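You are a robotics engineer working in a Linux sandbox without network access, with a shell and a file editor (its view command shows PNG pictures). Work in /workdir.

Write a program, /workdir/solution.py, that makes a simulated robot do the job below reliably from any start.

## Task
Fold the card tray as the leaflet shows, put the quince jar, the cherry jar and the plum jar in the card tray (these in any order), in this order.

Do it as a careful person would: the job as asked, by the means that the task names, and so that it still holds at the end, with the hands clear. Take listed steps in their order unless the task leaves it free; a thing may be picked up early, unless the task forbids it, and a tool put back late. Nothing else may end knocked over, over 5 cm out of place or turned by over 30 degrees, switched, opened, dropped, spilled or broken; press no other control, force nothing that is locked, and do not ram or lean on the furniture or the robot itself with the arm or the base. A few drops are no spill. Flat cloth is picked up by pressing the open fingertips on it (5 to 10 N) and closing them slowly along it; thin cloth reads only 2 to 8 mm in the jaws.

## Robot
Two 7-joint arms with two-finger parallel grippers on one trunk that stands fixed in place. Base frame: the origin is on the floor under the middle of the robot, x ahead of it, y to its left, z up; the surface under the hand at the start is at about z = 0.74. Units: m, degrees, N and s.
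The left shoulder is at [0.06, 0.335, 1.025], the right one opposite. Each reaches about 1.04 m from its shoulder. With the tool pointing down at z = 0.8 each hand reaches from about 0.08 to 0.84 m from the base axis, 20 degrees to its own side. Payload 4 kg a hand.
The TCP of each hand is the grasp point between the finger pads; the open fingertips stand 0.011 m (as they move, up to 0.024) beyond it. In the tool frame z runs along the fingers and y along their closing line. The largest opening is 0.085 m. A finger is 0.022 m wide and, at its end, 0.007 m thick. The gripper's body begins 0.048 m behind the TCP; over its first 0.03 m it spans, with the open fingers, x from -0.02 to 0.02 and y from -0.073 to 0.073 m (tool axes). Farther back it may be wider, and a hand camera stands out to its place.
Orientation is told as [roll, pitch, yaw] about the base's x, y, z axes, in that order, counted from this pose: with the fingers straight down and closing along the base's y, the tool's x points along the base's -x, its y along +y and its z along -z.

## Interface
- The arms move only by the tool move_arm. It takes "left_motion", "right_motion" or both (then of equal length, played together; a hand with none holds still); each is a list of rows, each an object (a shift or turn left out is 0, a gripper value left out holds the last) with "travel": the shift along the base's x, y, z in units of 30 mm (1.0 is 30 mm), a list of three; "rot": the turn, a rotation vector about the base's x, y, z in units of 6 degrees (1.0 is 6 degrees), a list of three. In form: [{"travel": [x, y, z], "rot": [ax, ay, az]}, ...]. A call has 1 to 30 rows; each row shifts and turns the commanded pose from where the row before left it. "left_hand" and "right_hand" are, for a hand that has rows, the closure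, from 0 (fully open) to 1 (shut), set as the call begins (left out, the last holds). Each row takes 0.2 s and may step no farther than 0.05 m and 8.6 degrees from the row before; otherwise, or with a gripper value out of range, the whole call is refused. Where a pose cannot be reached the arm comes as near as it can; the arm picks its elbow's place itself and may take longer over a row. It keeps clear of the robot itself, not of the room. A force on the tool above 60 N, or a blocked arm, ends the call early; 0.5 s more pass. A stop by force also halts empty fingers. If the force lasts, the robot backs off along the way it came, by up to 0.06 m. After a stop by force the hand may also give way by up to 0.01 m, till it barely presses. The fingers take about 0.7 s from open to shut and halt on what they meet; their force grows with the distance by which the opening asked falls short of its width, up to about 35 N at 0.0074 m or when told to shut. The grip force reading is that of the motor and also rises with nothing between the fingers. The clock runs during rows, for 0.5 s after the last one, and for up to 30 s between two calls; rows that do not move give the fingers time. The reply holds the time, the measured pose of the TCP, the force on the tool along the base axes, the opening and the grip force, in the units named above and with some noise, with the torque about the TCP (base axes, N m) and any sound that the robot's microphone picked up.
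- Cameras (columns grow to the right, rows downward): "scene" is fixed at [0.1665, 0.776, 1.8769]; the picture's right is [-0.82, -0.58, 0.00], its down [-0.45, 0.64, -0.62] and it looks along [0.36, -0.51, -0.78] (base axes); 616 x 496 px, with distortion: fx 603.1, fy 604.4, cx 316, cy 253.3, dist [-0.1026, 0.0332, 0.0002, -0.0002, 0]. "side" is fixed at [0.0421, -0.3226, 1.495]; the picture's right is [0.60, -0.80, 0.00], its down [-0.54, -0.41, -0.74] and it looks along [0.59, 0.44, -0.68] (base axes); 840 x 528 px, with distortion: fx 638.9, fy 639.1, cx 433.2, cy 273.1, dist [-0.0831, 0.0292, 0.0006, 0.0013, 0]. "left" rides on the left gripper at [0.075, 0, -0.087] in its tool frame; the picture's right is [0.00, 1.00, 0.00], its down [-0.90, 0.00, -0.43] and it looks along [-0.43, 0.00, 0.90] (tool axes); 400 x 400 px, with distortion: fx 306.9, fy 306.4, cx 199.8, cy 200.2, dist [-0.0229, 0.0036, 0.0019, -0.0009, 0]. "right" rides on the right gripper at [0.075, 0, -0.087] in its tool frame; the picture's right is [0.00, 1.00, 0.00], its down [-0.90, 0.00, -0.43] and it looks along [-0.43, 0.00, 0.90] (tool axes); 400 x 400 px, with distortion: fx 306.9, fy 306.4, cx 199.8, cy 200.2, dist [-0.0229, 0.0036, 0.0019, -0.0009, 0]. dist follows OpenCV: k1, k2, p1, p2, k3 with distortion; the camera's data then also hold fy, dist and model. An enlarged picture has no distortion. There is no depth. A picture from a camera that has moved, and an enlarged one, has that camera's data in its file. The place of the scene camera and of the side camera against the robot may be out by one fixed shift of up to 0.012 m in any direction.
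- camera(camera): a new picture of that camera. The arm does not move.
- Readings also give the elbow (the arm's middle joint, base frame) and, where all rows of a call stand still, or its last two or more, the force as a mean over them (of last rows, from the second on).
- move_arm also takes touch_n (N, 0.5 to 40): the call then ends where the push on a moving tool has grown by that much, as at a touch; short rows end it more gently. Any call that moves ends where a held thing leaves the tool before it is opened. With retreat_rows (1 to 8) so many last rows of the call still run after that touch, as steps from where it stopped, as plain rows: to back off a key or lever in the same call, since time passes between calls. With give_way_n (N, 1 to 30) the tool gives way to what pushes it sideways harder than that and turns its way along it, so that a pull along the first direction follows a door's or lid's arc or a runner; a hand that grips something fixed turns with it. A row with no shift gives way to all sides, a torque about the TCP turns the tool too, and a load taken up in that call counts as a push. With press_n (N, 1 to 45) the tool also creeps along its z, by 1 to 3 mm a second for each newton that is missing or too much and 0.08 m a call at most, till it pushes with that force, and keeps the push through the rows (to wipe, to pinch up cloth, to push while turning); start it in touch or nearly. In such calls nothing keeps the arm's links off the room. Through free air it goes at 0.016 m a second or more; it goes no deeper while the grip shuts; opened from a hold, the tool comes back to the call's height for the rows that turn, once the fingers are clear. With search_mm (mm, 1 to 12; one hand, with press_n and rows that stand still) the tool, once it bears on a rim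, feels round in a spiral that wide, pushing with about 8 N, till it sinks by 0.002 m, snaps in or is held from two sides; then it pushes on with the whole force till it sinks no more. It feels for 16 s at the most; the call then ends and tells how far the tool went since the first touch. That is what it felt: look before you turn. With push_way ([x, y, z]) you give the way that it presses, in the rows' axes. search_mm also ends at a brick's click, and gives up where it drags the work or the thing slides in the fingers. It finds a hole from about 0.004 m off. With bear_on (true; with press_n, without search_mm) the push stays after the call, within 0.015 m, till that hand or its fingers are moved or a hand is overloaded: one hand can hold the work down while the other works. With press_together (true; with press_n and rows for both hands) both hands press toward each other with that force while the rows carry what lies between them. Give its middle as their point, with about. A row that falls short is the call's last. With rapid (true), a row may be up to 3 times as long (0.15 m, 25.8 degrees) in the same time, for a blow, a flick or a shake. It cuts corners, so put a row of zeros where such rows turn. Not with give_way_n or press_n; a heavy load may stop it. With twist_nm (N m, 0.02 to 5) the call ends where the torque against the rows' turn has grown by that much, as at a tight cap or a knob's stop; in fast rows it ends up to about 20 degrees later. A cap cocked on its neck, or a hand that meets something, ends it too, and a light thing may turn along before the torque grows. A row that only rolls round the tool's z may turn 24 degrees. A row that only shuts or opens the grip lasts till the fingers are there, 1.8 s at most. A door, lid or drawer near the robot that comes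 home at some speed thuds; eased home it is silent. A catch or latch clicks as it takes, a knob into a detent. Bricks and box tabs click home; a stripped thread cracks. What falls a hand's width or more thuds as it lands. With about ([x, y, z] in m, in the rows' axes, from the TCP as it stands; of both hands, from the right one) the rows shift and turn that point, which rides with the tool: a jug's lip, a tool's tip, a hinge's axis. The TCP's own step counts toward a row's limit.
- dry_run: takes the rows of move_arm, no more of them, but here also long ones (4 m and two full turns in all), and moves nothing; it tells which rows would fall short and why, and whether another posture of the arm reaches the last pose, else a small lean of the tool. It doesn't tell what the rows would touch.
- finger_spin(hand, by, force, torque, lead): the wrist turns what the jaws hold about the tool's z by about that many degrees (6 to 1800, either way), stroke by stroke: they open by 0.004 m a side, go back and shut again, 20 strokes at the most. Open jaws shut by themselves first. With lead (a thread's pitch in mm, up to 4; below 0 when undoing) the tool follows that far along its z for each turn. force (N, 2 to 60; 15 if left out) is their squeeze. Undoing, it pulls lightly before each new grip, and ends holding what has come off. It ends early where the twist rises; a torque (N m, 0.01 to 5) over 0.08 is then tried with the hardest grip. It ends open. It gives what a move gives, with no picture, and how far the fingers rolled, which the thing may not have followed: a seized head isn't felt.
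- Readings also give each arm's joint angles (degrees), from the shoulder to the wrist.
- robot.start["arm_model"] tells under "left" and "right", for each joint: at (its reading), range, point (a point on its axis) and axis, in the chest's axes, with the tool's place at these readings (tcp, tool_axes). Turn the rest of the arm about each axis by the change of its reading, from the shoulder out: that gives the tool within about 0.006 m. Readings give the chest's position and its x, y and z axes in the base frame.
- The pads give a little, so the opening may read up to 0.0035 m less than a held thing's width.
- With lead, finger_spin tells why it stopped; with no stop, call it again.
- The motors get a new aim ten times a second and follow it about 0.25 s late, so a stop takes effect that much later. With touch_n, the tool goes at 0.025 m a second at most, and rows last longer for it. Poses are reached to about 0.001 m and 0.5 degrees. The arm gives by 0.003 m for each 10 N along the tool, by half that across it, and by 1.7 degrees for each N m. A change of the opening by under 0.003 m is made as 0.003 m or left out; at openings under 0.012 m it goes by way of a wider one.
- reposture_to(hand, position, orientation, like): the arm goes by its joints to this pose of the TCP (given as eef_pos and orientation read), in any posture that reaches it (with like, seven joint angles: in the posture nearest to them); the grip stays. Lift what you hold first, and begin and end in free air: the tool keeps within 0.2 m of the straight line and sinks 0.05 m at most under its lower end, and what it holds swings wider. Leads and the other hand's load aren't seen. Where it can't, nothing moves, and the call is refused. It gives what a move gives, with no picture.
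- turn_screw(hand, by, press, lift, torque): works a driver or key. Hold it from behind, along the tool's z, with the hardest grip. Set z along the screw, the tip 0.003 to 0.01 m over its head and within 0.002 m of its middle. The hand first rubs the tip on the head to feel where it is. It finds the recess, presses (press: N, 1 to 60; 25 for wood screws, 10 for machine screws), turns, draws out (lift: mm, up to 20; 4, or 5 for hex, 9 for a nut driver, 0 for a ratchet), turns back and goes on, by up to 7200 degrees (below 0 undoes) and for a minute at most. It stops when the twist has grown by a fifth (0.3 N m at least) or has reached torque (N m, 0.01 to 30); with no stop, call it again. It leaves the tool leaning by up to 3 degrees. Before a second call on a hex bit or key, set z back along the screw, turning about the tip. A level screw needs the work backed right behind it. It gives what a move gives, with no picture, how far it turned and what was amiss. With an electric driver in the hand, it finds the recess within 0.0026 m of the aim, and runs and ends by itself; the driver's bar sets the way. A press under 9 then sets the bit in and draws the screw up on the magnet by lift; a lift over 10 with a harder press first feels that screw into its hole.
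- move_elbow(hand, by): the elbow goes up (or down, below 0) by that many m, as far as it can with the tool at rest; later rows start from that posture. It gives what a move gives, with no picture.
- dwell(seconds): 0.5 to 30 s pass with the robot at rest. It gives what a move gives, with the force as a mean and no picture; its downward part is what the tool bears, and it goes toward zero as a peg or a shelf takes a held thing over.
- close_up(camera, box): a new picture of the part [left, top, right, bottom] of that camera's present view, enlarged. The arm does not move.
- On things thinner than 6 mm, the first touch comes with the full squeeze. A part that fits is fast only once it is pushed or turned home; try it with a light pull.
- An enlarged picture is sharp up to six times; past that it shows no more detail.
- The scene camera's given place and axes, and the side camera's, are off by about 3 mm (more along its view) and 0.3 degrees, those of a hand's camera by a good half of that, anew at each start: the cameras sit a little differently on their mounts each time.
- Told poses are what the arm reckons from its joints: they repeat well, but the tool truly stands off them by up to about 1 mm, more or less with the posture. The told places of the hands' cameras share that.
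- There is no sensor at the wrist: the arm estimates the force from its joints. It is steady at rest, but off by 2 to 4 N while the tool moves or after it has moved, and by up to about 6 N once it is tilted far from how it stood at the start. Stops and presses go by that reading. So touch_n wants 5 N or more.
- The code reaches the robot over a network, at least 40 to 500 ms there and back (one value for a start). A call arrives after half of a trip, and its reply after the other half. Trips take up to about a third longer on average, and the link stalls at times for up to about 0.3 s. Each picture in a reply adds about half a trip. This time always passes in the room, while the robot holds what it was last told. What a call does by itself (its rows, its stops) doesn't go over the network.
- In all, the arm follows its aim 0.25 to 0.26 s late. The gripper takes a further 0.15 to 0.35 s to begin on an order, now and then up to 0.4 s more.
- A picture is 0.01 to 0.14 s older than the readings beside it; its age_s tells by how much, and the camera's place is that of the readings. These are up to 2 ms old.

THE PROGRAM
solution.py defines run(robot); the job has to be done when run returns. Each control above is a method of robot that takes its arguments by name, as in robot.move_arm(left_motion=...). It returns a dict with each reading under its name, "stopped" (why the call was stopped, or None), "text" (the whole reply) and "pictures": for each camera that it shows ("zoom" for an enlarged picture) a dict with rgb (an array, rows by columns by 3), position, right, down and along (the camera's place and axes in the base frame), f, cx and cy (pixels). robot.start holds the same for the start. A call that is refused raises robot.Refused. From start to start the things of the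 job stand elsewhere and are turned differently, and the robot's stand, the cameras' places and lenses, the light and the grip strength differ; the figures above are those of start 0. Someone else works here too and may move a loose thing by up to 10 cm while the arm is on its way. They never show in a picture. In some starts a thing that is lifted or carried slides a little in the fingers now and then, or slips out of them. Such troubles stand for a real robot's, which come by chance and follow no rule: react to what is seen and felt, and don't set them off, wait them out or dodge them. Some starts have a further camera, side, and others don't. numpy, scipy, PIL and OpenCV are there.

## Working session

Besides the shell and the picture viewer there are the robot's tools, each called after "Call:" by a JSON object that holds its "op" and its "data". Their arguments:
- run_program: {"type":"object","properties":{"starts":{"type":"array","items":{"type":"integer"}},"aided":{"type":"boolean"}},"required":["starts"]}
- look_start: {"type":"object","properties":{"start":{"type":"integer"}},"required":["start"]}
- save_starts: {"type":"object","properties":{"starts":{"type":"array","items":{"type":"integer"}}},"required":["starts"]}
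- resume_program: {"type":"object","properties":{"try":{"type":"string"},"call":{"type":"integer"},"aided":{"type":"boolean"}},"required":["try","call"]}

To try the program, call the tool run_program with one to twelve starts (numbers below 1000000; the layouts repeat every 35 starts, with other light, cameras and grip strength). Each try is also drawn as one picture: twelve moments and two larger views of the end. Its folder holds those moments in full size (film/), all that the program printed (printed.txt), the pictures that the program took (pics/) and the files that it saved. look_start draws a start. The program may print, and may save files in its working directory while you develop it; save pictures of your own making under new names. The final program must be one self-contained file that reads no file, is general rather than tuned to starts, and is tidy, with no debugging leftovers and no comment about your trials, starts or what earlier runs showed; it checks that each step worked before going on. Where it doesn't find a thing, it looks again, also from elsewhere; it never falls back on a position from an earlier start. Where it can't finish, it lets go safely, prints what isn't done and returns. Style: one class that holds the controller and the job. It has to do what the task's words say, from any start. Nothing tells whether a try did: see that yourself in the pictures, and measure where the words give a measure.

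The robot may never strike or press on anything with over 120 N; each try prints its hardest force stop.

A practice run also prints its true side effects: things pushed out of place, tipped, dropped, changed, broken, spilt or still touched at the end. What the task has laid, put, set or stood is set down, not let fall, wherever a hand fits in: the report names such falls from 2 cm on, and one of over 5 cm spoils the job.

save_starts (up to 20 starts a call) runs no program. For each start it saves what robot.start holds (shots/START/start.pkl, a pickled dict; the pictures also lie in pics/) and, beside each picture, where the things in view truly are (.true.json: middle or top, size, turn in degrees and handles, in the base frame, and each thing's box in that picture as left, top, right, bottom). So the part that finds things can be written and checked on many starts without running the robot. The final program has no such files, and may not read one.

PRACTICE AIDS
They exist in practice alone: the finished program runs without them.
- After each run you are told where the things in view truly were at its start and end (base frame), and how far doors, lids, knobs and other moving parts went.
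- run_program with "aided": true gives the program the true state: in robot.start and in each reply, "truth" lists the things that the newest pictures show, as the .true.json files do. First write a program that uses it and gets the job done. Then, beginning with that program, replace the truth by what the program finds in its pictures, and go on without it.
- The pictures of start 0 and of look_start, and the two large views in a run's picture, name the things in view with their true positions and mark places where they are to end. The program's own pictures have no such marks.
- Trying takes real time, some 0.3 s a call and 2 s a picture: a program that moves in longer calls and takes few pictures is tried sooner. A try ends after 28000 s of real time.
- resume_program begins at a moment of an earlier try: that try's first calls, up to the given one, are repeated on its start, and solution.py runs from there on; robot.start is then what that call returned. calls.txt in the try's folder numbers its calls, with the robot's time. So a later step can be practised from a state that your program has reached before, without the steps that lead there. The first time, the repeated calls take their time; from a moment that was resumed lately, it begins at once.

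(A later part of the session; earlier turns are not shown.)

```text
truly, parts that move: card tray left inner wall turns from 90 (shut) to 0 (open) degrees: 0 at the start, 0 to 101.8 on the way, 86.1 at the end; card tray left wall top turns from 90 (shut) to 0 (open) degrees: 0 at the start, -0.2 to 99.3 on the way, 93.2 at the end; card tray left front ear turns from 90 (shut) to 0 (open) degrees: 0 at the start, -0.1 to 130.5 on the way, 89.6 at the end; card tray left outer wall turns from 90 (shut) to 0 (open) degrees: 0 at the start, 0 to 91.8 on the way, 89.6 at the end; card tray right back ear turns from 90 (shut) to 0 (open) degrees: 0 at the start, 0 to 128.7 on the way, 89.6 at the end; card tray right outer wall turns from 90 (shut) to 0 (open) degrees: 0 at the start, 0 to 90.4 on the way, 89.6 at the end; card tray right wall top turns from 90 (shut) to 0 (open) degrees: 0 at the start, -0.4 to 98.3 on the way, 94.8 at the end; card tray back wall turns from 90 (shut) to 0 (open) degrees: 0 at the start, 0 to 133.2 on the way, 89.4 at the end

start 139: the program ran to its end; ended at 914 s after 416 calls; force stops 0; side effects: none; picture: runs/097_start139/film.png
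truly, at the start (base frame, m): card tray middle [0.531, -0.076, 0.741], turned 119.0 degrees; quince jar middle [0.645, 0.267, 0.776], turned 61.0 degrees; card tray inside top [0.527, -0.078, 0.743], turned 119.0 degrees; cherry jar middle [0.47, -0.332, 0.776], turned 147.0 degrees; plum jar middle [0.638, -0.367, 0.776], turned -13.0 degrees; card tray right wall top middle [0.437, 0.089, 0.741], turned to 0.0 degrees (shut 90.0, open 0.0); card tray right outer wall middle [0.454, 0.059, 0.741], turned to 0.0 degrees (shut 90.0, open 0.0); card tray left back ear middle [0.52, -0.254, 0.741], turned to 0.0 degrees (shut 90.0, open 0.0); card tray right inner wall middle [0.42, 0.119, 0.741], turned to 0.0 degrees (shut 90.0, open 0.0); card tray left inner wall middle [0.641, -0.271, 0.741], turned to 0.0 degrees (shut 90.0, open 0.0); card tray right front ear middle [0.541, 0.102, 0.741], turned to 0.0 degrees (shut 90.0, open 0.0); card tray right back ear middle [0.373, 0.007, 0.741], turned to 0.0 degrees (shut 90.0, open 0.0); card tray left wall top middle [0.624, -0.241, 0.741], turned to 0.0 degrees (shut 90.0, open 0.0); card tray left outer wall middle [0.607, -0.211, 0.741], turned to 0.0 degrees (shut 90.0, open 0.0); card tray front wall middle [0.616, -0.027, 0.741], turned to 0.0 degrees (shut 90.0, open 0.0); card tray back wall middle [0.445, -0.124, 0.741], turned to 0.0 degrees (shut 90.0, open 0.0)
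truly, at the end (base frame, m): card tray middle [0.469, 0.071, 0.741], turned 91.0 degrees; quince jar middle [0.468, 0.143, 0.779], turned 92.0 degrees; card tray inside top [0.465, 0.07, 0.743], turned 91.0 degrees; cherry jar middle [0.469, 0.069, 0.779], turned 118.0 degrees; plum jar middle [0.471, -0.003, 0.779], turned -43.0 degrees; card tray left wall top middle [0.47, -0.05, 0.804], turned to 92.8 degrees (shut 90.0, open 0.0); card tray right wall top middle [0.467, 0.191, 0.804], turned to 94.3 degrees (shut 90.0, open 0.0); card tray left back ear middle [0.433, -0.05, 0.772], turned to 89.6 degrees (shut 90.0, open 0.0); card tray left outer wall middle [0.47, -0.053, 0.773], turned to 89.6 degrees (shut 90.0, open 0.0); card tray right back ear middle [0.431, 0.19, 0.772], turned to 89.6 degrees (shut 90.0, open 0.0); card tray right outer wall middle [0.467, 0.194, 0.773], turned to 89.6 degrees (shut 90.0, open 0.0); card tray left inner wall middle [0.47, -0.046, 0.773], turned to 86.5 degrees (shut 90.0, open 0.0); card tray right inner wall middle [0.468, 0.187, 0.773], turned to 85.1 degrees (shut 90.0, open 0.0); card tray left front ear middle [0.507, -0.049, 0.772], turned to 89.6 degrees (shut 90.0, open 0.0); card tray right front ear middle [0.504, 0.191, 0.772], turned to 89.6 degrees (shut 90.0, open 0.0); card tray back wall middle [0.402, 0.07, 0.773], turned to 89.4 degrees (shut 90.0, open 0.0)
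truly, parts that move: card tray right wall top turns from 90 (shut) to 0 (open) degrees: 0 at the start, 0 to 99 on the way, 94.3 at the end; card tray right outer wall turns from 90 (shut) to 0 (open) degrees: 0 at the start, 0 to 91.3 on the way, 89.6 at the end; card tray left back ear turns from 90 (shut) to 0 (open) degrees: 0 at the start, -0.3 to 130.7 on the way, 89.6 at the end; card tray right inner wall turns from 90 (shut) to 0 (open) degrees: 0 at the start, 0 to 98.9 on the way, 85.1 at the end; card tray left inner wall turns from 90 (shut) to 0 (open) degrees: 0 at the start, 0 to 100 on the way, 86.5 at the end; card tray right front ear turns from 90 (shut) to 0 (open) degrees: 0 at the start, -1.3 to 128.1 on the way, 89.6 at the end; card tray right back ear turns from 90 (shut) to 0 (open) degrees: 0 at the start, -0.3 to 128.8 on the way, 89.6 at the end; card tray left wall top turns from 90 (shut) to 0 (open) degrees: 0 at the start, -0.5 to 98.7 on the way, 92.8 at the end

start 140: the program ran to its end; ended at 960 s after 418 calls; force stops 0; side effects: none; picture: runs/097_start140/film.png
truly, at the start (base frame, m): card tray middle [0.611, -0.013, 0.742], turned -61.0 degrees; quince jar middle [0.62, 0.437, 0.776], turned -82.0 degrees; card tray inside top [0.615, -0.011, 0.743], turned -61.0 degrees; cherry jar middle [0.808, -0.19, 0.777], turned -172.0 degrees; plum jar middle [0.768, -0.283, 0.776], turned 26.0 degrees; card tray left inner wall middle [0.503, 0.183, 0.742], turned to -0.0 degrees (shut 90.0, open 0.0); card tray left wall top middle [0.519, 0.153, 0.742], turned to -0.0 degrees (shut 90.0, open 0.0); card tray right front ear middle [0.599, -0.191, 0.742], turned to 0.0 degrees (shut 90.0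, open 0.0); card tray left outer wall middle [0.536, 0.122, 0.742], turned to 0.0 degrees (shut 90.0, open 0.0); card tray left back ear middle [0.623, 0.165, 0.742], turned to 0.0 degrees (shut 90.0, open 0.0); card tray front wall middle [0.525, -0.061, 0.742], turned to -0.0 degrees (shut 90.0, open 0.0); card tray left front ear middle [0.454, 0.071, 0.742], turned to -0.0 degrees (shut 90.0, open 0.0); card tray right outer wall middle [0.686, -0.149, 0.742], turned to -0.0 degrees (shut 90.0, open 0.0); card tray right wall top middle [0.703, -0.179, 0.741], turned to -0.0 degrees (shut 90.0, open 0.0); card tray right inner wall middle [0.72, -0.209, 0.741], turned to 0.0 degrees (shut 90.0, open 0.0); card tray back wall middle [0.697, 0.034, 0.741], turned to 0.0 degrees (shut 90.0, open 0.0)
truly, at the end (base frame, m): card tray middle [0.566, 0.073, 0.741], turned -88.0 degrees; quince jar middle [0.564, 0.142, 0.779], turned -50.0 degrees; card tray inside top [0.57, 0.073, 0.743], turned -88.0 degrees; cherry jar middle [0.572, 0.001, 0.779], turned 164.0 degrees; plum jar middle [0.567, 0.073, 0.779], turned -1.0 degrees; card tray right wall top middle [0.571, -0.048, 0.804], turned to 94.1 degrees (shut 90.0, open 0.0); card tray left wall top middle [0.561, 0.193, 0.804], turned to 94.6 degrees (shut 90.0, open 0.0); card tray right front ear middle [0.535, -0.049, 0.771], turned to 89.6 degrees (shut 90.0, open 0.0); card tray right outer wall middle [0.571, -0.051, 0.773], turned to 89.6 degrees (shut 90.0, open 0.0); card tray left front ear middle [0.525, 0.191, 0.771], turned to 89.6 degrees (shut 90.0, open 0.0); card tray left outer wall middle [0.561, 0.196, 0.773], turned to 89.6 degrees (shut 90.0, open 0.0); card tray right inner wall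 middle [0.571, -0.044, 0.773], turned to 85.3 degrees (shut 90.0, open 0.0); card tray left inner wall middle [0.561, 0.189, 0.773], turned to 84.7 degrees (shut 90.0, open 0.0); card tray right back ear middle [0.607, -0.046, 0.772], turned to 89.6 degrees (shut 90.0, open 0.0); card tray left back ear middle [0.598, 0.194, 0.772], turned to 89.6 degrees (shut 90.0, open 0.0); card tray front wall middle [0.5, 0.07, 0.773], turned to 90.6 degrees (shut 90.0, open 0.0)
truly, parts that move: card tray left inner wall turns from 90 (shut) to 0 (open) degrees: -0 at the start, -0 to 102.5 on the way, 84.7 at the end; card tray left wall top turns from 90 (shut) to 0 (open) degrees: -0 at the start, -0.1 to 98.4 on the way, 94.6 at the end; card tray right front ear turns from 90 (shut) to 0 (open) degrees: 0 at the start, -0.1 to 130.8 on the way, 89.6 at the end; card tray left outer wall turns from 90 (shut) to 0 (open) degrees: 0 at the start, 0 to 90.7 on the way, 89.6 at the end; card tray left back ear turns from 90 (shut) to 0 (open) degrees: 0 at the start, -0.3 to 131 on the way, 89.6 at the end; card tray front wall turns from 90 (shut) to 0 (open) degrees: -0 at the start, -0 to 133.8 on the way, 90.6 at the end; card tray left front ear turns from 90 (shut) to 0 (open) degrees: -0 at the start, -0.1 to 129.1 on the way, 89.6 at the end; card tray right outer wall turns from 90 (shut) to 0 (open) degrees: -0 at the start, -0 to 91.8 on the way, 89.6 at the end

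start 141: the program ran to its end; ended at 874 s after 452 calls; force stops 0; side effects: none; picture: runs/097_start141/film.png
truly, at the start (base frame, m): card tray middle [0.614, -0.018, 0.741], turned 65.0 degrees; quince jar middle [0.593, 0.339, 0.776], turned 22.0 degrees; card tray inside top [0.61, -0.016, 0.743], turned 65.0 degrees; cherry jar middle [0.619, -0.319, 0.776], turned -16.0 degrees; plum jar middle [0.749, -0.3, 0.776], turned 88.0 degrees; card tray right back ear middle [0.59, 0.159, 0.741], turned to 0.0 degrees (shut 90.0, open 0.0); card tray back wall middle [0.525, 0.024, 0.741], turned to 0.0 degrees (shut 90.0, open 0.0); card tray right outer wall middle [0.68, 0.123, 0.741], turned to 0.0 degrees (shut 90.0, open 0.0); card tray right wall top middle [0.695, 0.154, 0.741], turned to 0.0 degrees (shut 90.0, open 0.0); card tray right inner wall middle [0.709, 0.185, 0.741], turned to 0.0 degrees (shut 90.0, open 0.0); card tray left inner wall middle [0.518, -0.22, 0.741], turned to 0.0 degrees (shut 90.0, open 0.0); card tray left wall top middle [0.532, -0.189, 0.741], turned to 0.0 degrees (shut 90.0, open 0.0); card tray left outer wall middle [0.547, -0.158, 0.741], turned to 0.0 degrees (shut 90.0, open 0.0); card tray left back ear middle [0.462, -0.112, 0.741], turned to 0.0 degrees (shut 90.0, open 0.0); card tray right front ear middle [0.765, 0.077, 0.741], turned to 0.0 degrees (shut 90.0, open 0.0); card tray left front ear middle [0.637, -0.194, 0.741], turned to 0.0 degrees (shut 90.0, open 0.0)
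truly, at the end (base frame, m): card tray middle [0.566, 0.074, 0.741], turned 90.0 degrees; quince jar middle [0.566, 0.143, 0.779], turned 51.0 degrees; card tray inside top [0.562, 0.074, 0.743], turned 90.0 degrees; cherry jar middle [0.567, 0.003, 0.779], turned -40.0 degrees; plum jar middle [0.567, 0.076, 0.779], turned 59.0 degrees; card tray left wall top middle [0.566, -0.046, 0.804], turned to 92.5 degrees (shut 90.0, open 0.0); card tray right wall top middle [0.567, 0.194, 0.804], turned to 94.0 degrees (shut 90.0, open 0.0); card tray right back ear middle [0.53, 0.195, 0.772], turned to 89.6 degrees (shut 90.0, open 0.0); card tray left back ear middle [0.529, -0.046, 0.772], turned to 89.6 degrees (shut 90.0, open 0.0); card tray left outer wall middle [0.566, -0.049, 0.773], turned to 89.6 degrees (shut 90.0, open 0.0); card tray right outer wall middle [0.567, 0.198, 0.773], turned to 89.6 degrees (shut 90.0, open 0.0); card tray left inner wall middle [0.566, -0.042, 0.773], turned to 86.8 degrees (shut 90.0, open 0.0); card tray right inner wall middle [0.567, 0.191, 0.773], turned to 85.4 degrees (shut 90.0, open 0.0); card tray left front ear middle [0.603, -0.046, 0.772], turned to 89.6 degrees (shut 90.0, open 0.0); card tray right front ear middle [0.604, 0.194, 0.772], turned to 89.6 degrees (shut 90.0, open 0.0); card tray back wall middle [0.5, 0.075, 0.773], turned to 89.5 degrees (shut 90.0, open 0.0)
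truly, parts that move: card tray right back ear turns from 90 (shut) to 0 (open) degrees: 0 at the start, -0.3 to 129.6 on the way, 89.6 at the end; card tray back wall turns from 90 (shut) to 0 (open) degrees: 0 at the start, 0 to 134.2 on the way, 89.5 at the end; card tray right outer wall turns from 90 (shut) to 0 (open) degrees: 0 at the start, 0 to 90.4 on the way, 89.6 at the end; card tray right wall top turns from 90 (shut) to 0 (open) degrees: 0 at the start, -0.4 to 98.6 on the way, 94 at the end; card tray right inner wall turns from 90 (shut) to 0 (open) degrees: 0 at the start, 0 to 109.1 on the way, 85.4 at the end; card tray left inner wall turns from 90 (shut) to 0 (open) degrees: 0 at the start, 0 to 107.5 on the way, 86.8 at the end; card tray left wall top turns from 90 (shut) to 0 (open) degrees: 0 at the start, -0.4 to 98.6 on the way, 92.5 at the end; card tray left outer wall turns from 90 (shut) to 0 (open) degrees: 0 at the start, 0 to 91.2 on the way, 89.6 at the end

start 142: the program ran to its end; ended at 782 s after 388 calls; force stops 0; side effects: none; picture: runs/097_start142/film.png
truly, at the start (base frame, m): card tray middle [0.68, 0.057, 0.741], turned -85.0 degrees; quince jar middle [0.56, 0.271, 0.776], turned 3.0 degrees; card tray inside top [0.684, 0.057, 0.743], turned -85.0 degrees; cherry jar middle [0.683, -0.369, 0.776], turned -121.0 degrees; plum jar middle [0.586, -0.348, 0.776], turned -165.0 degrees; card tray left front ear middle [0.572, 0.198, 0.741], turned to 0.0 degrees (shut 90.0, open 0.0); card tray left outer wall middle [0.668, 0.211, 0.741], turned to 0.0 degrees (shut 90.0, open 0.0); card tray left wall top middle [0.665, 0.246, 0.741], turned to 0.0 degrees (shut 90.0, open 0.0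); card tray left inner wall middle [0.662, 0.28, 0.741], turned to 0.0 degrees (shut 90.0, open 0.0); card tray front wall middle [0.583, 0.048, 0.741], turned to 0.0 degrees (shut 90.0, open 0.0); card tray left back ear middle [0.764, 0.214, 0.741], turned to 0.0 degrees (shut 90.0, open 0.0); card tray right front ear middle [0.597, -0.101, 0.741], turned to 0.0 degrees (shut 90.0, open 0.0); card tray right inner wall middle [0.699, -0.167, 0.741], turned to 0.0 degrees (shut 90.0, open 0.0); card tray back wall middle [0.778, 0.065, 0.741], turned to 0.0 degrees (shut 90.0, open 0.0); card tray right wall top middle [0.696, -0.133, 0.741], turned to 0.0 degrees (shut 90.0, open 0.0); card tray right outer wall middle [0.693, -0.098, 0.741], turned to 0.0 degrees (shut 90.0, open 0.0)
truly, at the end (base frame, m): card tray middle [0.571, 0.069, 0.741], turned -89.0 degrees; quince jar middle [0.573, 0.138, 0.779], turned 31.0 degrees; card tray inside top [0.575, 0.069, 0.743], turned -89.0 degrees; cherry jar middle [0.575, 0.0, 0.779], turned -150.0 degrees; plum jar middle [0.574, 0.071, 0.779], turned 172.0 degrees; card tray right wall top middle [0.574, -0.051, 0.804], turned to 93.0 degrees (shut 90.0, open 0.0); card tray left wall top middle [0.568, 0.189, 0.804], turned to 94.8 degrees (shut 90.0, open 0.0); card tray right front ear middle [0.538, -0.052, 0.772], turned to 89.6 degrees (shut 90.0, open 0.0); card tray left front ear middle [0.531, 0.188, 0.772], turned to 89.6 degrees (shut 90.0, open 0.0); card tray right outer wall middle [0.575, -0.054, 0.773], turned to 89.6 degrees (shut 90.0, open 0.0); card tray left outer wall middle [0.568, 0.193, 0.773], turned to 89.6 degrees (shut 90.0, open 0.0); card tray right inner wall middle [0.574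, -0.047, 0.773], turned to 86.4 degrees (shut 90.0, open 0.0); card tray left inner wall middle [0.568, 0.186, 0.773], turned to 84.6 degrees (shut 90.0, open 0.0); card tray right back ear middle [0.611, -0.05, 0.772], turned to 89.6 degrees (shut 90.0, open 0.0); card tray left back ear middle [0.605, 0.19, 0.772], turned to 89.6 degrees (shut 90.0, open 0.0); card tray front wall middle [0.505, 0.067, 0.773], turned to 89.4 degrees (shut 90.0, open 0.0)
truly, parts that move: card tray left front ear turns from 90 (shut) to 0 (open) degrees: 0 at the start, 0 to 129.3 on the way, 89.6 at the end; card tray left outer wall turns from 90 (shut) to 0 (open) degrees: 0 at the start, 0 to 90.5 on the way, 89.6 at the end; card tray left wall top turns from 90 (shut) to 0 (open) degrees: 0 at the start, -0.4 to 98.7 on the way, 94.8 at the end; card tray left inner wall turns from 90 (shut) to 0 (open) degrees: 0 at the start, 0 to 106.3 on the way, 84.6 at the end; card tray front wall turns from 90 (shut) to 0 (open) degrees: 0 at the start, 0 to 133.7 on the way, 89.4 at the end; card tray left back ear turns from 90 (shut) to 0 (open) degrees: 0 at the start, -0.3 to 129.8 on the way, 89.6 at the end; card tray right front ear turns from 90 (shut) to 0 (open) degrees: 0 at the start, 0 to 128 on the way, 89.6 at the end; card tray right inner wall turns from 90 (shut) to 0 (open) degrees: 0 at the start, 0 to 98.9 on the way, 86.4 at the end

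start 143: the program ran to its end; ended at 848 s after 406 calls; force stops 0; side effects: none; picture: runs/097_start143/film.png
truly, at the start (base frame, m): card tray middle [0.646, -0.154, 0.741], turned -78.0 degrees; quince jar middle [0.518, 0.135, 0.776], turned -6.0 degrees; card tray inside top [0.65, -0.154, 0.743], turned -78.0 degrees; cherry jar middle [0.581, -0.517, 0.776], turned -112.0 degrees; plum jar middle [0.738, -0.451, 0.776], turned 128.0 degrees; card tray right front ear middle [0.583, -0.321, 0.741], turned to 0.0 degrees (shut 90.0, open 0.0); card tray right wall top middle [0.686, -0.34, 0.741], turned to 0.0 degrees (shut 90.0, open 0.0); card tray right outer wall middle [0.679, -0.306, 0.741], turned to 0.0 degrees (shut 90.0, open 0.0); card tray right inner wall middle [0.693, -0.374, 0.741], turned to 0.0 degrees (shut 90.0, open 0.0); card tray front wall middle [0.55, -0.175, 0.741], turned to 0.0 degrees (shut 90.0, open 0.0); card tray left front ear middle [0.521, -0.028, 0.741], turned to 0.0 degrees (shut 90.0, open 0.0); card tray left inner wall middle [0.6, 0.065, 0.741], turned to 0.0 degrees (shut 90.0, open 0.0); card tray left wall top middle [0.607, 0.031, 0.741], turned to 0.0 degrees (shut 90.0, open 0.0); card tray left outer wall middle [0.614, -0.003, 0.741], turned to 0.0 degrees (shut 90.0, open 0.0); card tray right back ear middle [0.772, -0.281, 0.741], turned to 0.0 degrees (shut 90.0, open 0.0); card tray left back ear middle [0.71, 0.012, 0.741], turned to 0.0 degrees (shut 90.0, open 0.0)
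truly, at the end (base frame, m): card tray middle [0.573, 0.069, 0.741], turned -90.0 degrees; quince jar middle [0.574, 0.139, 0.779], turned 24.0 degrees; card tray inside top [0.577, 0.069, 0.743], turned -90.0 degrees; cherry jar middle [0.576, -0.001, 0.779], turned -142.0 degrees; plum jar middle [0.574, 0.07, 0.779], turned 99.0 degrees; card tray left wall top middle [0.573, 0.189, 0.804], turned to 94.2 degrees (shut 90.0, open 0.0); card tray right wall top middle [0.573, -0.051, 0.804], turned to 91.7 degrees (shut 90.0, open 0.0); card tray left front ear middle [0.537, 0.189, 0.772], turned to 89.6 degrees (shut 90.0, open 0.0); card tray left outer wall middle [0.573, 0.193, 0.773], turned to 89.6 degrees (shut 90.0, open 0.0); card tray right front ear middle [0.537, -0.051, 0.772], turned to 89.6 degrees (shut 90.0, open 0.0); card tray right outer wall middle [0.573, -0.054, 0.773], turned to 89.6 degrees (shut 90.0, open 0.0); card tray left inner wall middle [0.573, 0.185, 0.773], turned to 85.1 degrees (shut 90.0, open 0.0); card tray right inner wall middle [0.573, -0.047, 0.773], turned to 87.6 degrees (shut 90.0, open 0.0); card tray left back ear middle [0.61, 0.189, 0.772], turned to 89.6 degrees (shut 90.0, open 0.0); card tray right back ear middle [0.61, -0.051, 0.772], turned to 89.6 degrees (shut 90.0, open 0.0); card tray front wall middle [0.507, 0.069, 0.773], turned to 89.5 degrees (shut 90.0, open 0.0)
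truly, parts that move: card tray right front ear turns from 90 (shut) to 0 (open) degrees: 0 at the start, 0 to 128.7 on the way, 89.6 at the end; card tray right wall top turns from 90 (shut) to 0 (open) degrees: 0 at the start, -0.3 to 98.2 on the way, 91.7 at the end; card tray right outer wall turns from 90 (shut) to 0 (open) degrees: 0 at the start, 0 to 90.4 on the way, 89.6 at the end; card tray right inner wall turns from 90 (shut) to 0 (open) degrees: 0 at the start, 0 to 99.4 on the way, 87.6 at the end; card tray front wall turns from 90 (shut) to 0 (open) degrees: 0 at the start, 0 to 133.9 on the way, 89.5 at the end; card tray left front ear turns from 90 (shut) to 0 (open) degrees: 0 at the start, 0 to 128.5 on the way, 89.6 at the end; card tray left inner wall turns from 90 (shut) to 0 (open) degrees: 0 at the start, 0 to 108.9 on the way, 85.1 at the end; card tray left wall top turns from 90 (shut) to 0 (open) degrees: 0 at the start, -0.5 to 98.4 on the way, 94.2 at the end

start 144: the program ran to its end; ended at 945 s after 428 calls; force stops 0; side effects: none; picture: runs/097_start144/film.png
truly, at the start (base frame, m): card tray middle [0.65, -0.044, 0.741], turned 82.0 degrees; quince jar middle [0.625, 0.313, 0.776], turned 97.0 degrees; card tray inside top [0.646, -0.043, 0.743], turned 82.0 degrees; cherry jar middle [0.544, -0.328, 0.776], turned 52.0 degrees; plum jar middle [0.769, -0.277, 0.776], turned -91.0 degrees; card tray right back ear middle [0.576, 0.119, 0.741], turned to 0.0 degrees (shut 90.0, open 0.0); card tray right wall top middle [0.678, 0.144, 0.741], turned to 0.0 degrees (shut 90.0, open 0.0); card tray right outer wall middle [0.672, 0.11, 0.741], turned to 0.0 degrees (shut 90.0, open 0.0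); card tray right inner wall middle [0.683, 0.178, 0.741], turned to 0.0 degrees (shut 90.0, open 0.0); card tray back wall middle [0.552, -0.029, 0.741], turned to 0.0 degrees (shut 90.0, open 0.0); card tray left back ear middle [0.532, -0.178, 0.741], turned to 0.0 degrees (shut 90.0, open 0.0); card tray left inner wall middle [0.617, -0.265, 0.741], turned to 0.0 degrees (shut 90.0, open 0.0); card tray left wall top middle [0.622, -0.231, 0.741], turned to 0.0 degrees (shut 90.0, open 0.0); card tray left outer wall middle [0.627, -0.197, 0.741], turned to 0.0 degrees (shut 90.0, open 0.0); card tray right front ear middle [0.767, 0.09, 0.741], turned to 0.0 degrees (shut 90.0, open 0.0); card tray front wall middle [0.747, -0.058, 0.741], turned to 0.0 degrees (shut 90.0, open 0.0)
truly, at the end (base frame, m): card tray middle [0.525, 0.072, 0.741], turned 89.0 degrees; quince jar middle [0.526, 0.142, 0.779], turned 128.0 degrees; card tray inside top [0.521, 0.072, 0.743], turned 89.0 degrees; cherry jar middle [0.526, 0.073, 0.779], turned 23.0 degrees; plum jar middle [0.527, 0.0, 0.779], turned -121.0 degrees; card tray left wall top middle [0.523, -0.048, 0.804], turned to 94.7 degrees (shut 90.0, open 0.0); card tray right wall top middle [0.526, 0.192, 0.804], turned to 93.8 degrees (shut 90.0, open 0.0); card tray left back ear middle [0.486, -0.048, 0.772], turned to 89.6 degrees (shut 90.0, open 0.0); card tray right back ear middle [0.489, 0.192, 0.772], turned to 89.6 degrees (shut 90.0, open 0.0); card tray left outer wall middle [0.523, -0.052, 0.773], turned to 89.6 degrees (shut 90.0, open 0.0); card tray right outer wall middle [0.526, 0.195, 0.773], turned to 89.6 degrees (shut 90.0, open 0.0); card tray left inner wall middle [0.523, -0.045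, 0.773], turned to 84.6 degrees (shut 90.0, open 0.0); card tray right inner wall middle [0.526, 0.188, 0.773], turned to 85.5 degrees (shut 90.0, open 0.0); card tray left front ear middle [0.56, -0.049, 0.772], turned to 89.6 degrees (shut 90.0, open 0.0); card tray right front ear middle [0.563, 0.191, 0.772], turned to 89.6 degrees (shut 90.0, open 0.0); card tray back wall middle [0.458, 0.073, 0.773], turned to 89.4 degrees (shut 90.0, open 0.0)
truly, parts that move: card tray right back ear turns from 90 (shut) to 0 (open) degrees: 0 at the start, -0.5 to 130 on the way, 89.6 at the end; card tray right wall top turns from 90 (shut) to 0 (open) degrees: 0 at the start, -0.3 to 98.6 on the way, 93.8 at the end; card tray right outer wall turns from 90 (shut) to 0 (open) degrees: 0 at the start, 0 to 91 on the way, 89.6 at the end; card tray right inner wall turns from 90 (shut) to 0 (open) degrees: 0 at the start, 0 to 109.6 on the way, 85.5 at the end; card tray back wall turns from 90 (shut) to 0 (open) degrees: 0 at the start, 0 to 134.4 on the way, 89.4 at the end; card tray left back ear turns from 90 (shut) to 0 (open) degrees: 0 at the start, -0.5 to 130.1 on the way, 89.6 at the end; card tray left inner wall turns from 90 (shut) to 0 (open) degrees: 0 at the start, 0 to 103.9 on the way, 84.6 at the end; card tray left wall top turns from 90 (shut) to 0 (open) degrees: 0 at the start, -0.4 to 99.3 on the way, 94.7 at the end

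start 145: the program ran to its end; ended at 837 s after 385 calls; force stops 0; side effects: none; picture: runs/097_start145/film.png
truly, at the start (base frame, m): card tray middle [0.536, 0.052, 0.741], turned 59.0 degrees; quince jar middle [0.668, 0.397, 0.776], turned -146.0 degrees; card tray inside top [0.533, 0.054, 0.743], turned 59.0 degrees; cherry jar middle [0.65, -0.385, 0.776], turned -118.0 degrees; plum jar middle [0.477, -0.305, 0.776], turned 45.0 degrees; card tray right back ear middle [0.529, 0.23, 0.741], turned to 0.0 degrees (shut 90.0, open 0.0); card tray right outer wall middle [0.615, 0.185, 0.741], turned to 0.0 degrees (shut 90.0, open 0.0); card tray back wall middle [0.452, 0.102, 0.741], turned to 0.0 degrees (shut 90.0, open 0.0); card tray right wall top middle [0.633, 0.215, 0.741], turned to 0.0 degrees (shut 90.0, open 0.0); card tray left inner wall middle [0.422, -0.141, 0.741], turned to 0.0 degrees (shut 90.0, open 0.0); card tray right inner wall middle [0.65, 0.245, 0.741], turned to 0.0 degrees (shut 90.0, open 0.0); card tray left front ear middle [0.543, -0.127, 0.741], turned to 0.0 degrees (shut 90.0, open 0.0); card tray left wall top middle [0.44, -0.112, 0.741], turned to 0.0 degrees (shut 90.0, open 0.0); card tray left outer wall middle [0.457, -0.082, 0.741], turned to 0.0 degrees (shut 90.0, open 0.0); card tray right front ear middle [0.696, 0.132, 0.741], turned to 0.0 degrees (shut 90.0, open 0.0); card tray left back ear middle [0.377, -0.028, 0.741], turned to 0.0 degrees (shut 90.0, open 0.0)
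truly, at the end (base frame, m): card tray middle [0.475, 0.068, 0.741], turned 88.0 degrees; quince jar middle [0.477, 0.138, 0.779], turned -118.0 degrees; card tray inside top [0.471, 0.068, 0.743], turned 88.0 degrees; cherry jar middle [0.474, -0.003, 0.779], turned -150.0 degrees; plum jar middle [0.477, 0.069, 0.779], turned 13.0 degrees; card tray left wall top middle [0.471, -0.052, 0.804], turned to 93.6 degrees (shut 90.0, open 0.0); card tray right wall top middle [0.479, 0.188, 0.804], turned to 92.5 degrees (shut 90.0, open 0.0); card tray right back ear middle [0.442, 0.189, 0.772], turned to 89.6 degrees (shut 90.0, open 0.0); card tray left back ear middle [0.434, -0.051, 0.772], turned to 89.6 degrees (shut 90.0, open 0.0); card tray left outer wall middle [0.471, -0.056, 0.773], turned to 89.6 degrees (shut 90.0, open 0.0); card tray right outer wall middle [0.479, 0.191, 0.773], turned to 89.6 degrees (shut 90.0, open 0.0); card tray left inner wall middle [0.471, -0.048, 0.773], turned to 85.8 degrees (shut 90.0, open 0.0); card tray right inner wall middle [0.479, 0.184, 0.773], turned to 86.9 degrees (shut 90.0, open 0.0); card tray left front ear middle [0.508, -0.053, 0.772], turned to 89.6 degrees (shut 90.0, open 0.0); card tray right front ear middle [0.516, 0.187, 0.772], turned to 89.6 degrees (shut 90.0, open 0.0); card tray back wall middle [0.408, 0.07, 0.773], turned to 89.4 degrees (shut 90.0, open 0.0)
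truly, parts that move: card tray right back ear turns from 90 (shut) to 0 (open) degrees: 0 at the start, 0 to 129.5 on the way, 89.6 at the end; card tray right outer wall turns from 90 (shut) to 0 (open) degrees: 0 at the start, 0 to 90.5 on the way, 89.6 at the end; card tray back wall turns from 90 (shut) to 0 (open) degrees: 0 at the start, 0 to 133.8 on the way, 89.4 at the end; card tray right wall top turns from 90 (shut) to 0 (open) degrees: 0 at the start, 0 to 98.5 on the way, 92.5 at the end; card tray left inner wall turns from 90 (shut) to 0 (open) degrees: 0 at the start, 0 to 105.6 on the way, 85.8 at the end; card tray right inner wall turns from 90 (shut) to 0 (open) degrees: 0 at the start, 0 to 109.1 on the way, 86.9 at the end; card tray left front ear turns from 90 (shut) to 0 (open) degrees: 0 at the start, -0.1 to 131.5 on the way, 89.6 at the end; card tray left wall top turns from 90 (shut) to 0 (open) degrees: 0 at the start, -0.1 to 99.5 on the way, 93.6 at the end

start 146: the program ran to its end; ended at 936 s after 416 calls; force stops 0; side effects: none; picture: runs/097_start146/film.png
truly, at the start (base frame, m): card tray middle [0.53, -0.079, 0.741], turned -95.0 degrees; quince jar middle [0.368, 0.153, 0.776], turned 95.0 degrees; card tray inside top [0.534, -0.079, 0.743], turned -95.0 degrees; cherry jar middle [0.365, -0.442, 0.776], turned 163.0 degrees; plum jar middle [0.649, -0.503, 0.776], turned -61.0 degrees; card tray left outer wall middle [0.544, 0.075, 0.741], turned to 0.0 degrees (shut 90.0, open 0.0); card tray left wall top middle [0.547, 0.11, 0.741], turned to 0.0 degrees (shut 90.0, open 0.0); card tray left back ear middle [0.64, 0.061, 0.741], turned to 0.0 degrees (shut 90.0, open 0.0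); card tray left inner wall middle [0.55, 0.144, 0.741], turned to 0.0 degrees (shut 90.0, open 0.0); card tray left front ear middle [0.447, 0.079, 0.741], turned to 0.0 degrees (shut 90.0, open 0.0); card tray back wall middle [0.627, -0.088, 0.741], turned to 0.0 degrees (shut 90.0, open 0.0); card tray right inner wall middle [0.509, -0.302, 0.741], turned to 0.0 degrees (shut 90.0, open 0.0); card tray front wall middle [0.432, -0.07, 0.741], turned to 0.0 degrees (shut 90.0, open 0.0); leaflet middle [0.834, -0.059, 0.873], turned -76.0 degrees; card tray right wall top middle [0.512, -0.268, 0.741], turned to 0.0 degrees (shut 90.0, open 0.0); card tray right back ear middle [0.612, -0.237, 0.741], turned to 0.0 degrees (shut 90.0, open 0.0)
truly, at the end (base frame, m): card tray middle [0.424, 0.071, 0.741], turned -92.0 degrees; quince jar middle [0.427, 0.141, 0.779], turned 123.0 degrees; card tray inside top [0.428, 0.071, 0.743], turned -92.0 degrees; cherry jar middle [0.425, 0.069, 0.779], turned 134.0 degrees; plum jar middle [0.424, 0.0, 0.779], turned -92.0 degrees; card tray right wall top middle [0.421, -0.049, 0.805], turned to 89.2 degrees (shut 90.0, open 0.0); card tray left wall top middle [0.427, 0.191, 0.804], turned to 93.7 degrees (shut 90.0, open 0.0); card tray left front ear middle [0.39, 0.192, 0.772], turned to 89.6 degrees (shut 90.0, open 0.0); card tray right front ear middle [0.384, -0.048, 0.772], turned to 89.6 degrees (shut 90.0, open 0.0); card tray right outer wall middle [0.42, -0.052, 0.773], turned to 89.6 degrees (shut 90.0, open 0.0); card tray left outer wall middle [0.427, 0.195, 0.773], turned to 89.6 degrees (shut 90.0, open 0.0); card tray right inner wall middle [0.421, -0.045, 0.774], turned to 90.1 degrees (shut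 90.0, open 0.0); card tray left inner wall middle [0.427, 0.187, 0.773], turned to 85.6 degrees (shut 90.0, open 0.0); card tray right back ear middle [0.457, -0.05, 0.772], turned to 89.6 degrees (shut 90.0, open 0.0); card tray left back ear middle [0.464, 0.19, 0.772], turned to 89.6 degrees (shut 90.0, open 0.0); card tray front wall middle [0.357, 0.073, 0.773], turned to 89.3 degrees (shut 90.0, open 0.0)
truly, parts that move: card tray left outer wall turns from 90 (shut) to 0 (open) degrees: 0 at the start, 0 to 91.5 on the way, 89.6 at the end; card tray left wall top turns from 90 (shut) to 0 (open) degrees: 0 at the start, -0.5 to 99.2 on the way, 93.7 at the end; card tray left back ear turns from 90 (shut) to 0 (open) degrees: 0 at the start, -0.1 to 129.5 on the way, 89.6 at the end; card tray left inner wall turns from 90 (shut) to 0 (open) degrees: 0 at the start, 0 to 109.7 on the way, 85.6 at the end; card tray left front ear turns from 90 (shut) to 0 (open) degrees: 0 at the start, 0 to 130.4 on the way, 89.6 at the end; card tray back wall turns from 90 (shut) to 0 (open) degrees: 0 at the start, 0 to 133.9 on the way, 90.1 at the end; card tray right inner wall turns from 90 (shut) to 0 (open) degrees: 0 at the start, 0 to 109.8 on the way, 90.1 at the end; card tray front wall turns from 90 (shut) to 0 (open) degrees: 0 at the start, 0 to 133.5 on the way, 89.3 at the end
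Could not put the cherry jar in the tray: a move was stopped: stopped in row 5 (right hand): the held thing left the tool; the commanded pose is now the measured one

start 147: the program ran to its end; ended at 756 s after 381 calls; force stops 0; side effects: none; picture: runs/097_start147/film.png
truly, at the start (base frame, m): card tray middle [0.433, -0.097, 0.741], turned 89.0 degrees; quince jar middle [0.501, 0.393, 0.776], turned -75.0 degrees; card tray inside top [0.429, -0.097, 0.743], turned 89.0 degrees; cherry jar middle [0.608, -0.292, 0.776], turned -135.0 degrees; plum jar middle [0.564, -0.56, 0.776], turned -146.0 degrees; card tray right back ear middle [0.338, 0.054, 0.741], turned to 0.0 degrees (shut 90.0, open 0.0); card tray right outer wall middle [0.434, 0.058, 0.741], turned to 0.0 degrees (shut 90.0, open 0.0); card tray right wall top middle [0.435, 0.093, 0.741], turned to 0.0 degrees (shut 90.0, open 0.0); card tray right inner wall middle [0.435, 0.127, 0.741], turned to 0.0 degrees (shut 90.0, open 0.0); card tray left wall top middle [0.43, -0.287, 0.741], turned to 0.0 degrees (shut 90.0, open 0.0); card tray back wall middle [0.334, -0.096, 0.741], turned to 0.0 degrees (shut 90.0, open 0.0); card tray left inner wall middle [0.43, -0.321, 0.741], turned to 0.0 degrees (shut 90.0, open 0.0); card tray left outer wall middle [0.431, -0.252, 0.741], turned to 0.0 degrees (shut 90.0, open 0.0); card tray left front ear middle [0.528, -0.248, 0.741], turned to 0.0 degrees (shut 90.0, open 0.0); card tray right front ear middle [0.531, 0.052, 0.741], turned to 0.0 degrees (shut 90.0, open 0.0); card tray left back ear middle [0.334, -0.246, 0.741], turned to 0.0 degrees (shut 90.0, open 0.0)
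truly, at the end (base frame, m): card tray middle [0.416, 0.067, 0.741], turned 90.0 degrees; quince jar middle [0.416, 0.137, 0.779], turned -45.0 degrees; card tray inside top [0.412, 0.067, 0.743], turned 90.0 degrees; cherry jar middle [0.417, 0.065, 0.779], turned -165.0 degrees; plum jar middle [0.417, -0.006, 0.779], turned -176.0 degrees; card tray left wall top middle [0.417, -0.054, 0.804], turned to 90.9 degrees (shut 90.0, open 0.0); card tray right wall top middle [0.416, 0.187, 0.804], turned to 94.7 degrees (shut 90.0, open 0.0); card tray right back ear middle [0.379, 0.187, 0.772], turned to 89.6 degrees (shut 90.0, open 0.0); card tray left back ear middle [0.38, -0.054, 0.772], turned to 89.6 degrees (shut 90.0, open 0.0); card tray left outer wall middle [0.417, -0.057, 0.773], turned to 89.6 degrees (shut 90.0, open 0.0); card tray right outer wall middle [0.416, 0.19, 0.773], turned to 89.6 degrees (shut 90.0, open 0.0); card tray left inner wall middle [0.417, -0.05, 0.773], turned to 88.5 degrees (shut 90.0, open 0.0); card tray right inner wall middle [0.416, 0.183, 0.773], turned to 84.6 degrees (shut 90.0, open 0.0); card tray left front ear middle [0.453, -0.053, 0.772], turned to 89.6 degrees (shut 90.0, open 0.0); card tray right front ear middle [0.453, 0.187, 0.772], turned to 89.6 degrees (shut 90.0, open 0.0); card tray back wall middle [0.349, 0.067, 0.773], turned to 89.4 degrees (shut 90.0, open 0.0)
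truly, parts that move: card tray right back ear turns from 90 (shut) to 0 (open) degrees: 0 at the start, 0 to 129.6 on the way, 89.6 at the end; card tray right outer wall turns from 90 (shut) to 0 (open) degrees: 0 at the start, 0 to 91.1 on the way, 89.6 at the end; card tray right wall top turns from 90 (shut) to 0 (open) degrees: 0 at the start, 0 to 98.9 on the way, 94.7 at the end; card tray right inner wall turns from 90 (shut) to 0 (open) degrees: 0 at the start, 0 to 106 on the way, 84.6 at the end; card tray left wall top turns from 90 (shut) to 0 (open) degrees: 0 at the start, -0.4 to 99.2 on the way, 90.9 at the end; card tray back wall turns from 90 (shut) to 0 (open) degrees: 0 at the start, 0 to 134 on the way, 89.4 at the end; card tray left inner wall turns from 90 (shut) to 0 (open) degrees: 0 at the start, 0 to 110.3 on the way, 88.5 at the end; card tray left outer wall turns from 90 (shut) to 0 (open) degrees: 0 at the start, 0 to 91.3 on the way, 89.6 at the end
```

```bash
cd /workdir && cmp solution.py dev/clean_v4.py && cmp solution.py runs/097_start147/solution.py && echo same && for d in runs/097_start*; do echo "$d: $(cut -c1-90 $d/printed.txt | tr '\n' '|')"; done; python3 - <<'P'
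from PIL import Image, ImageDraw
import glob
L=[l.split() for l in open('runs/097_start146/calls.txt')]
print([(l[0],l[1]) for l in L if l[-1]=='reposture_to'], L[-1][:2])
ims=[]
for d in sorted(glob.glob('runs/097_start*')):
    im=Image.open(sorted(glob.glob(d+'/film/*.png'))[-1]).convert('RGB').crop((70,0,570,400)).resize((375,300)); ImageDraw.Draw(im).text((4,4),d[-3:],fill='yellow'); ims.append(im)
W=Image.new('RGB',(375*4,900))
for i,im in enumerate(ims): W.paste(im,(375*(i%4),300*(i//4)))
W.save('view/ends_097.png')
P
```

```text
same
runs/097_start136: 
runs/097_start137: 
runs/097_start138: 
runs/097_start139: 
runs/097_start140: 
runs/097_start141: 
runs/097_start142: 
runs/097_start143: 
runs/097_start144: 
runs/097_start145: 
runs/097_start146: Could not put the cherry jar in the tray: a move was stopped: stopped in row 5 (right hand|
runs/097_start147: 
[('2', '3.8'), ('4', '18.7'), ('347', '800.9'), ('349', '805.9')] ['416', '935.9']
```

View /workdir/view/ends_097.png

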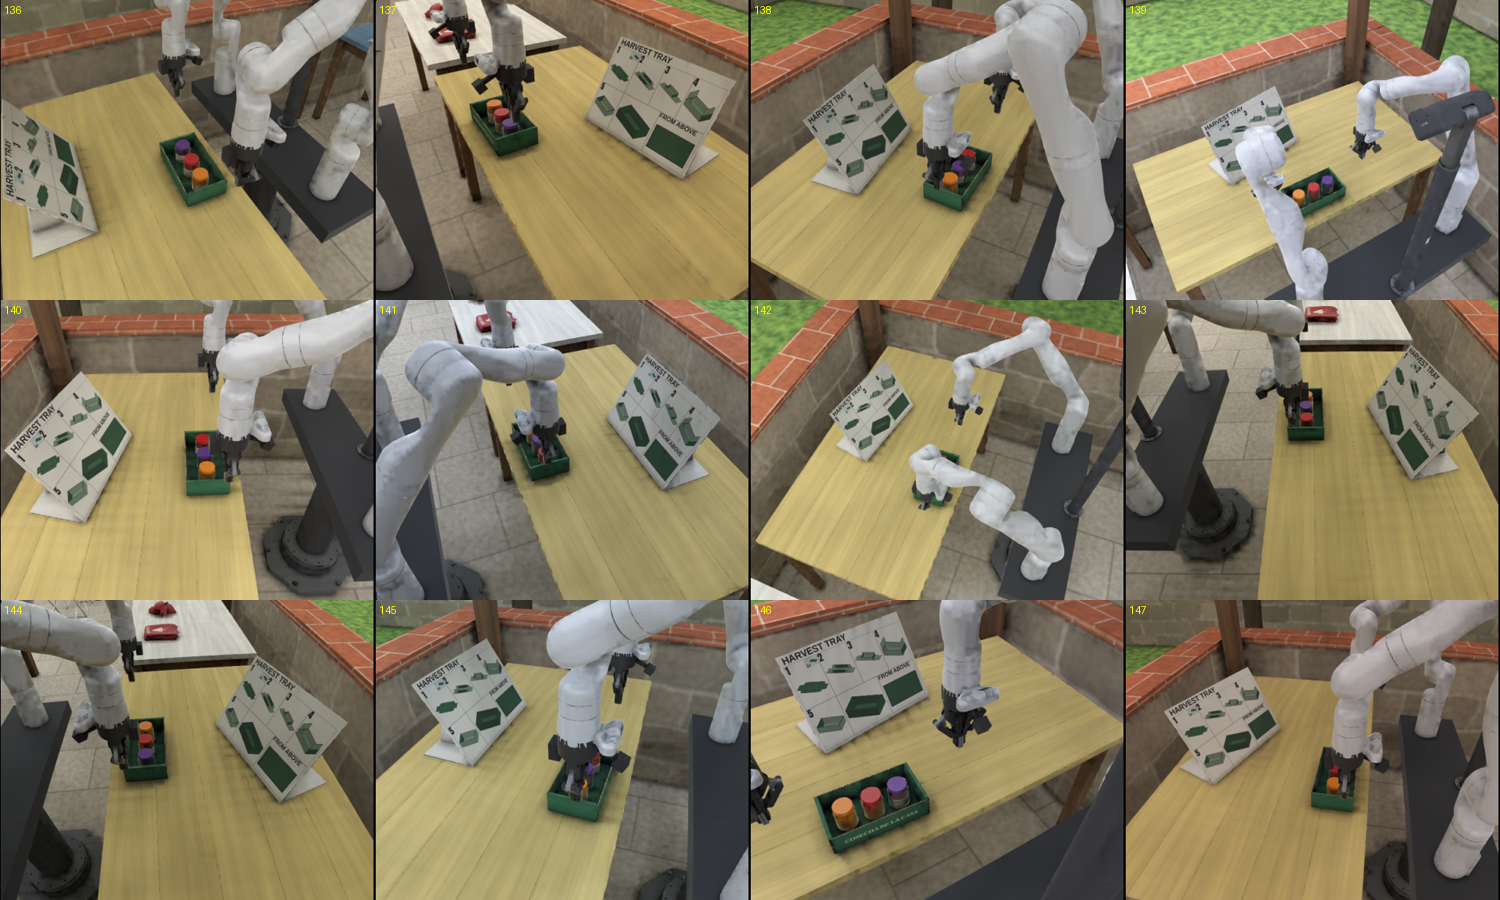

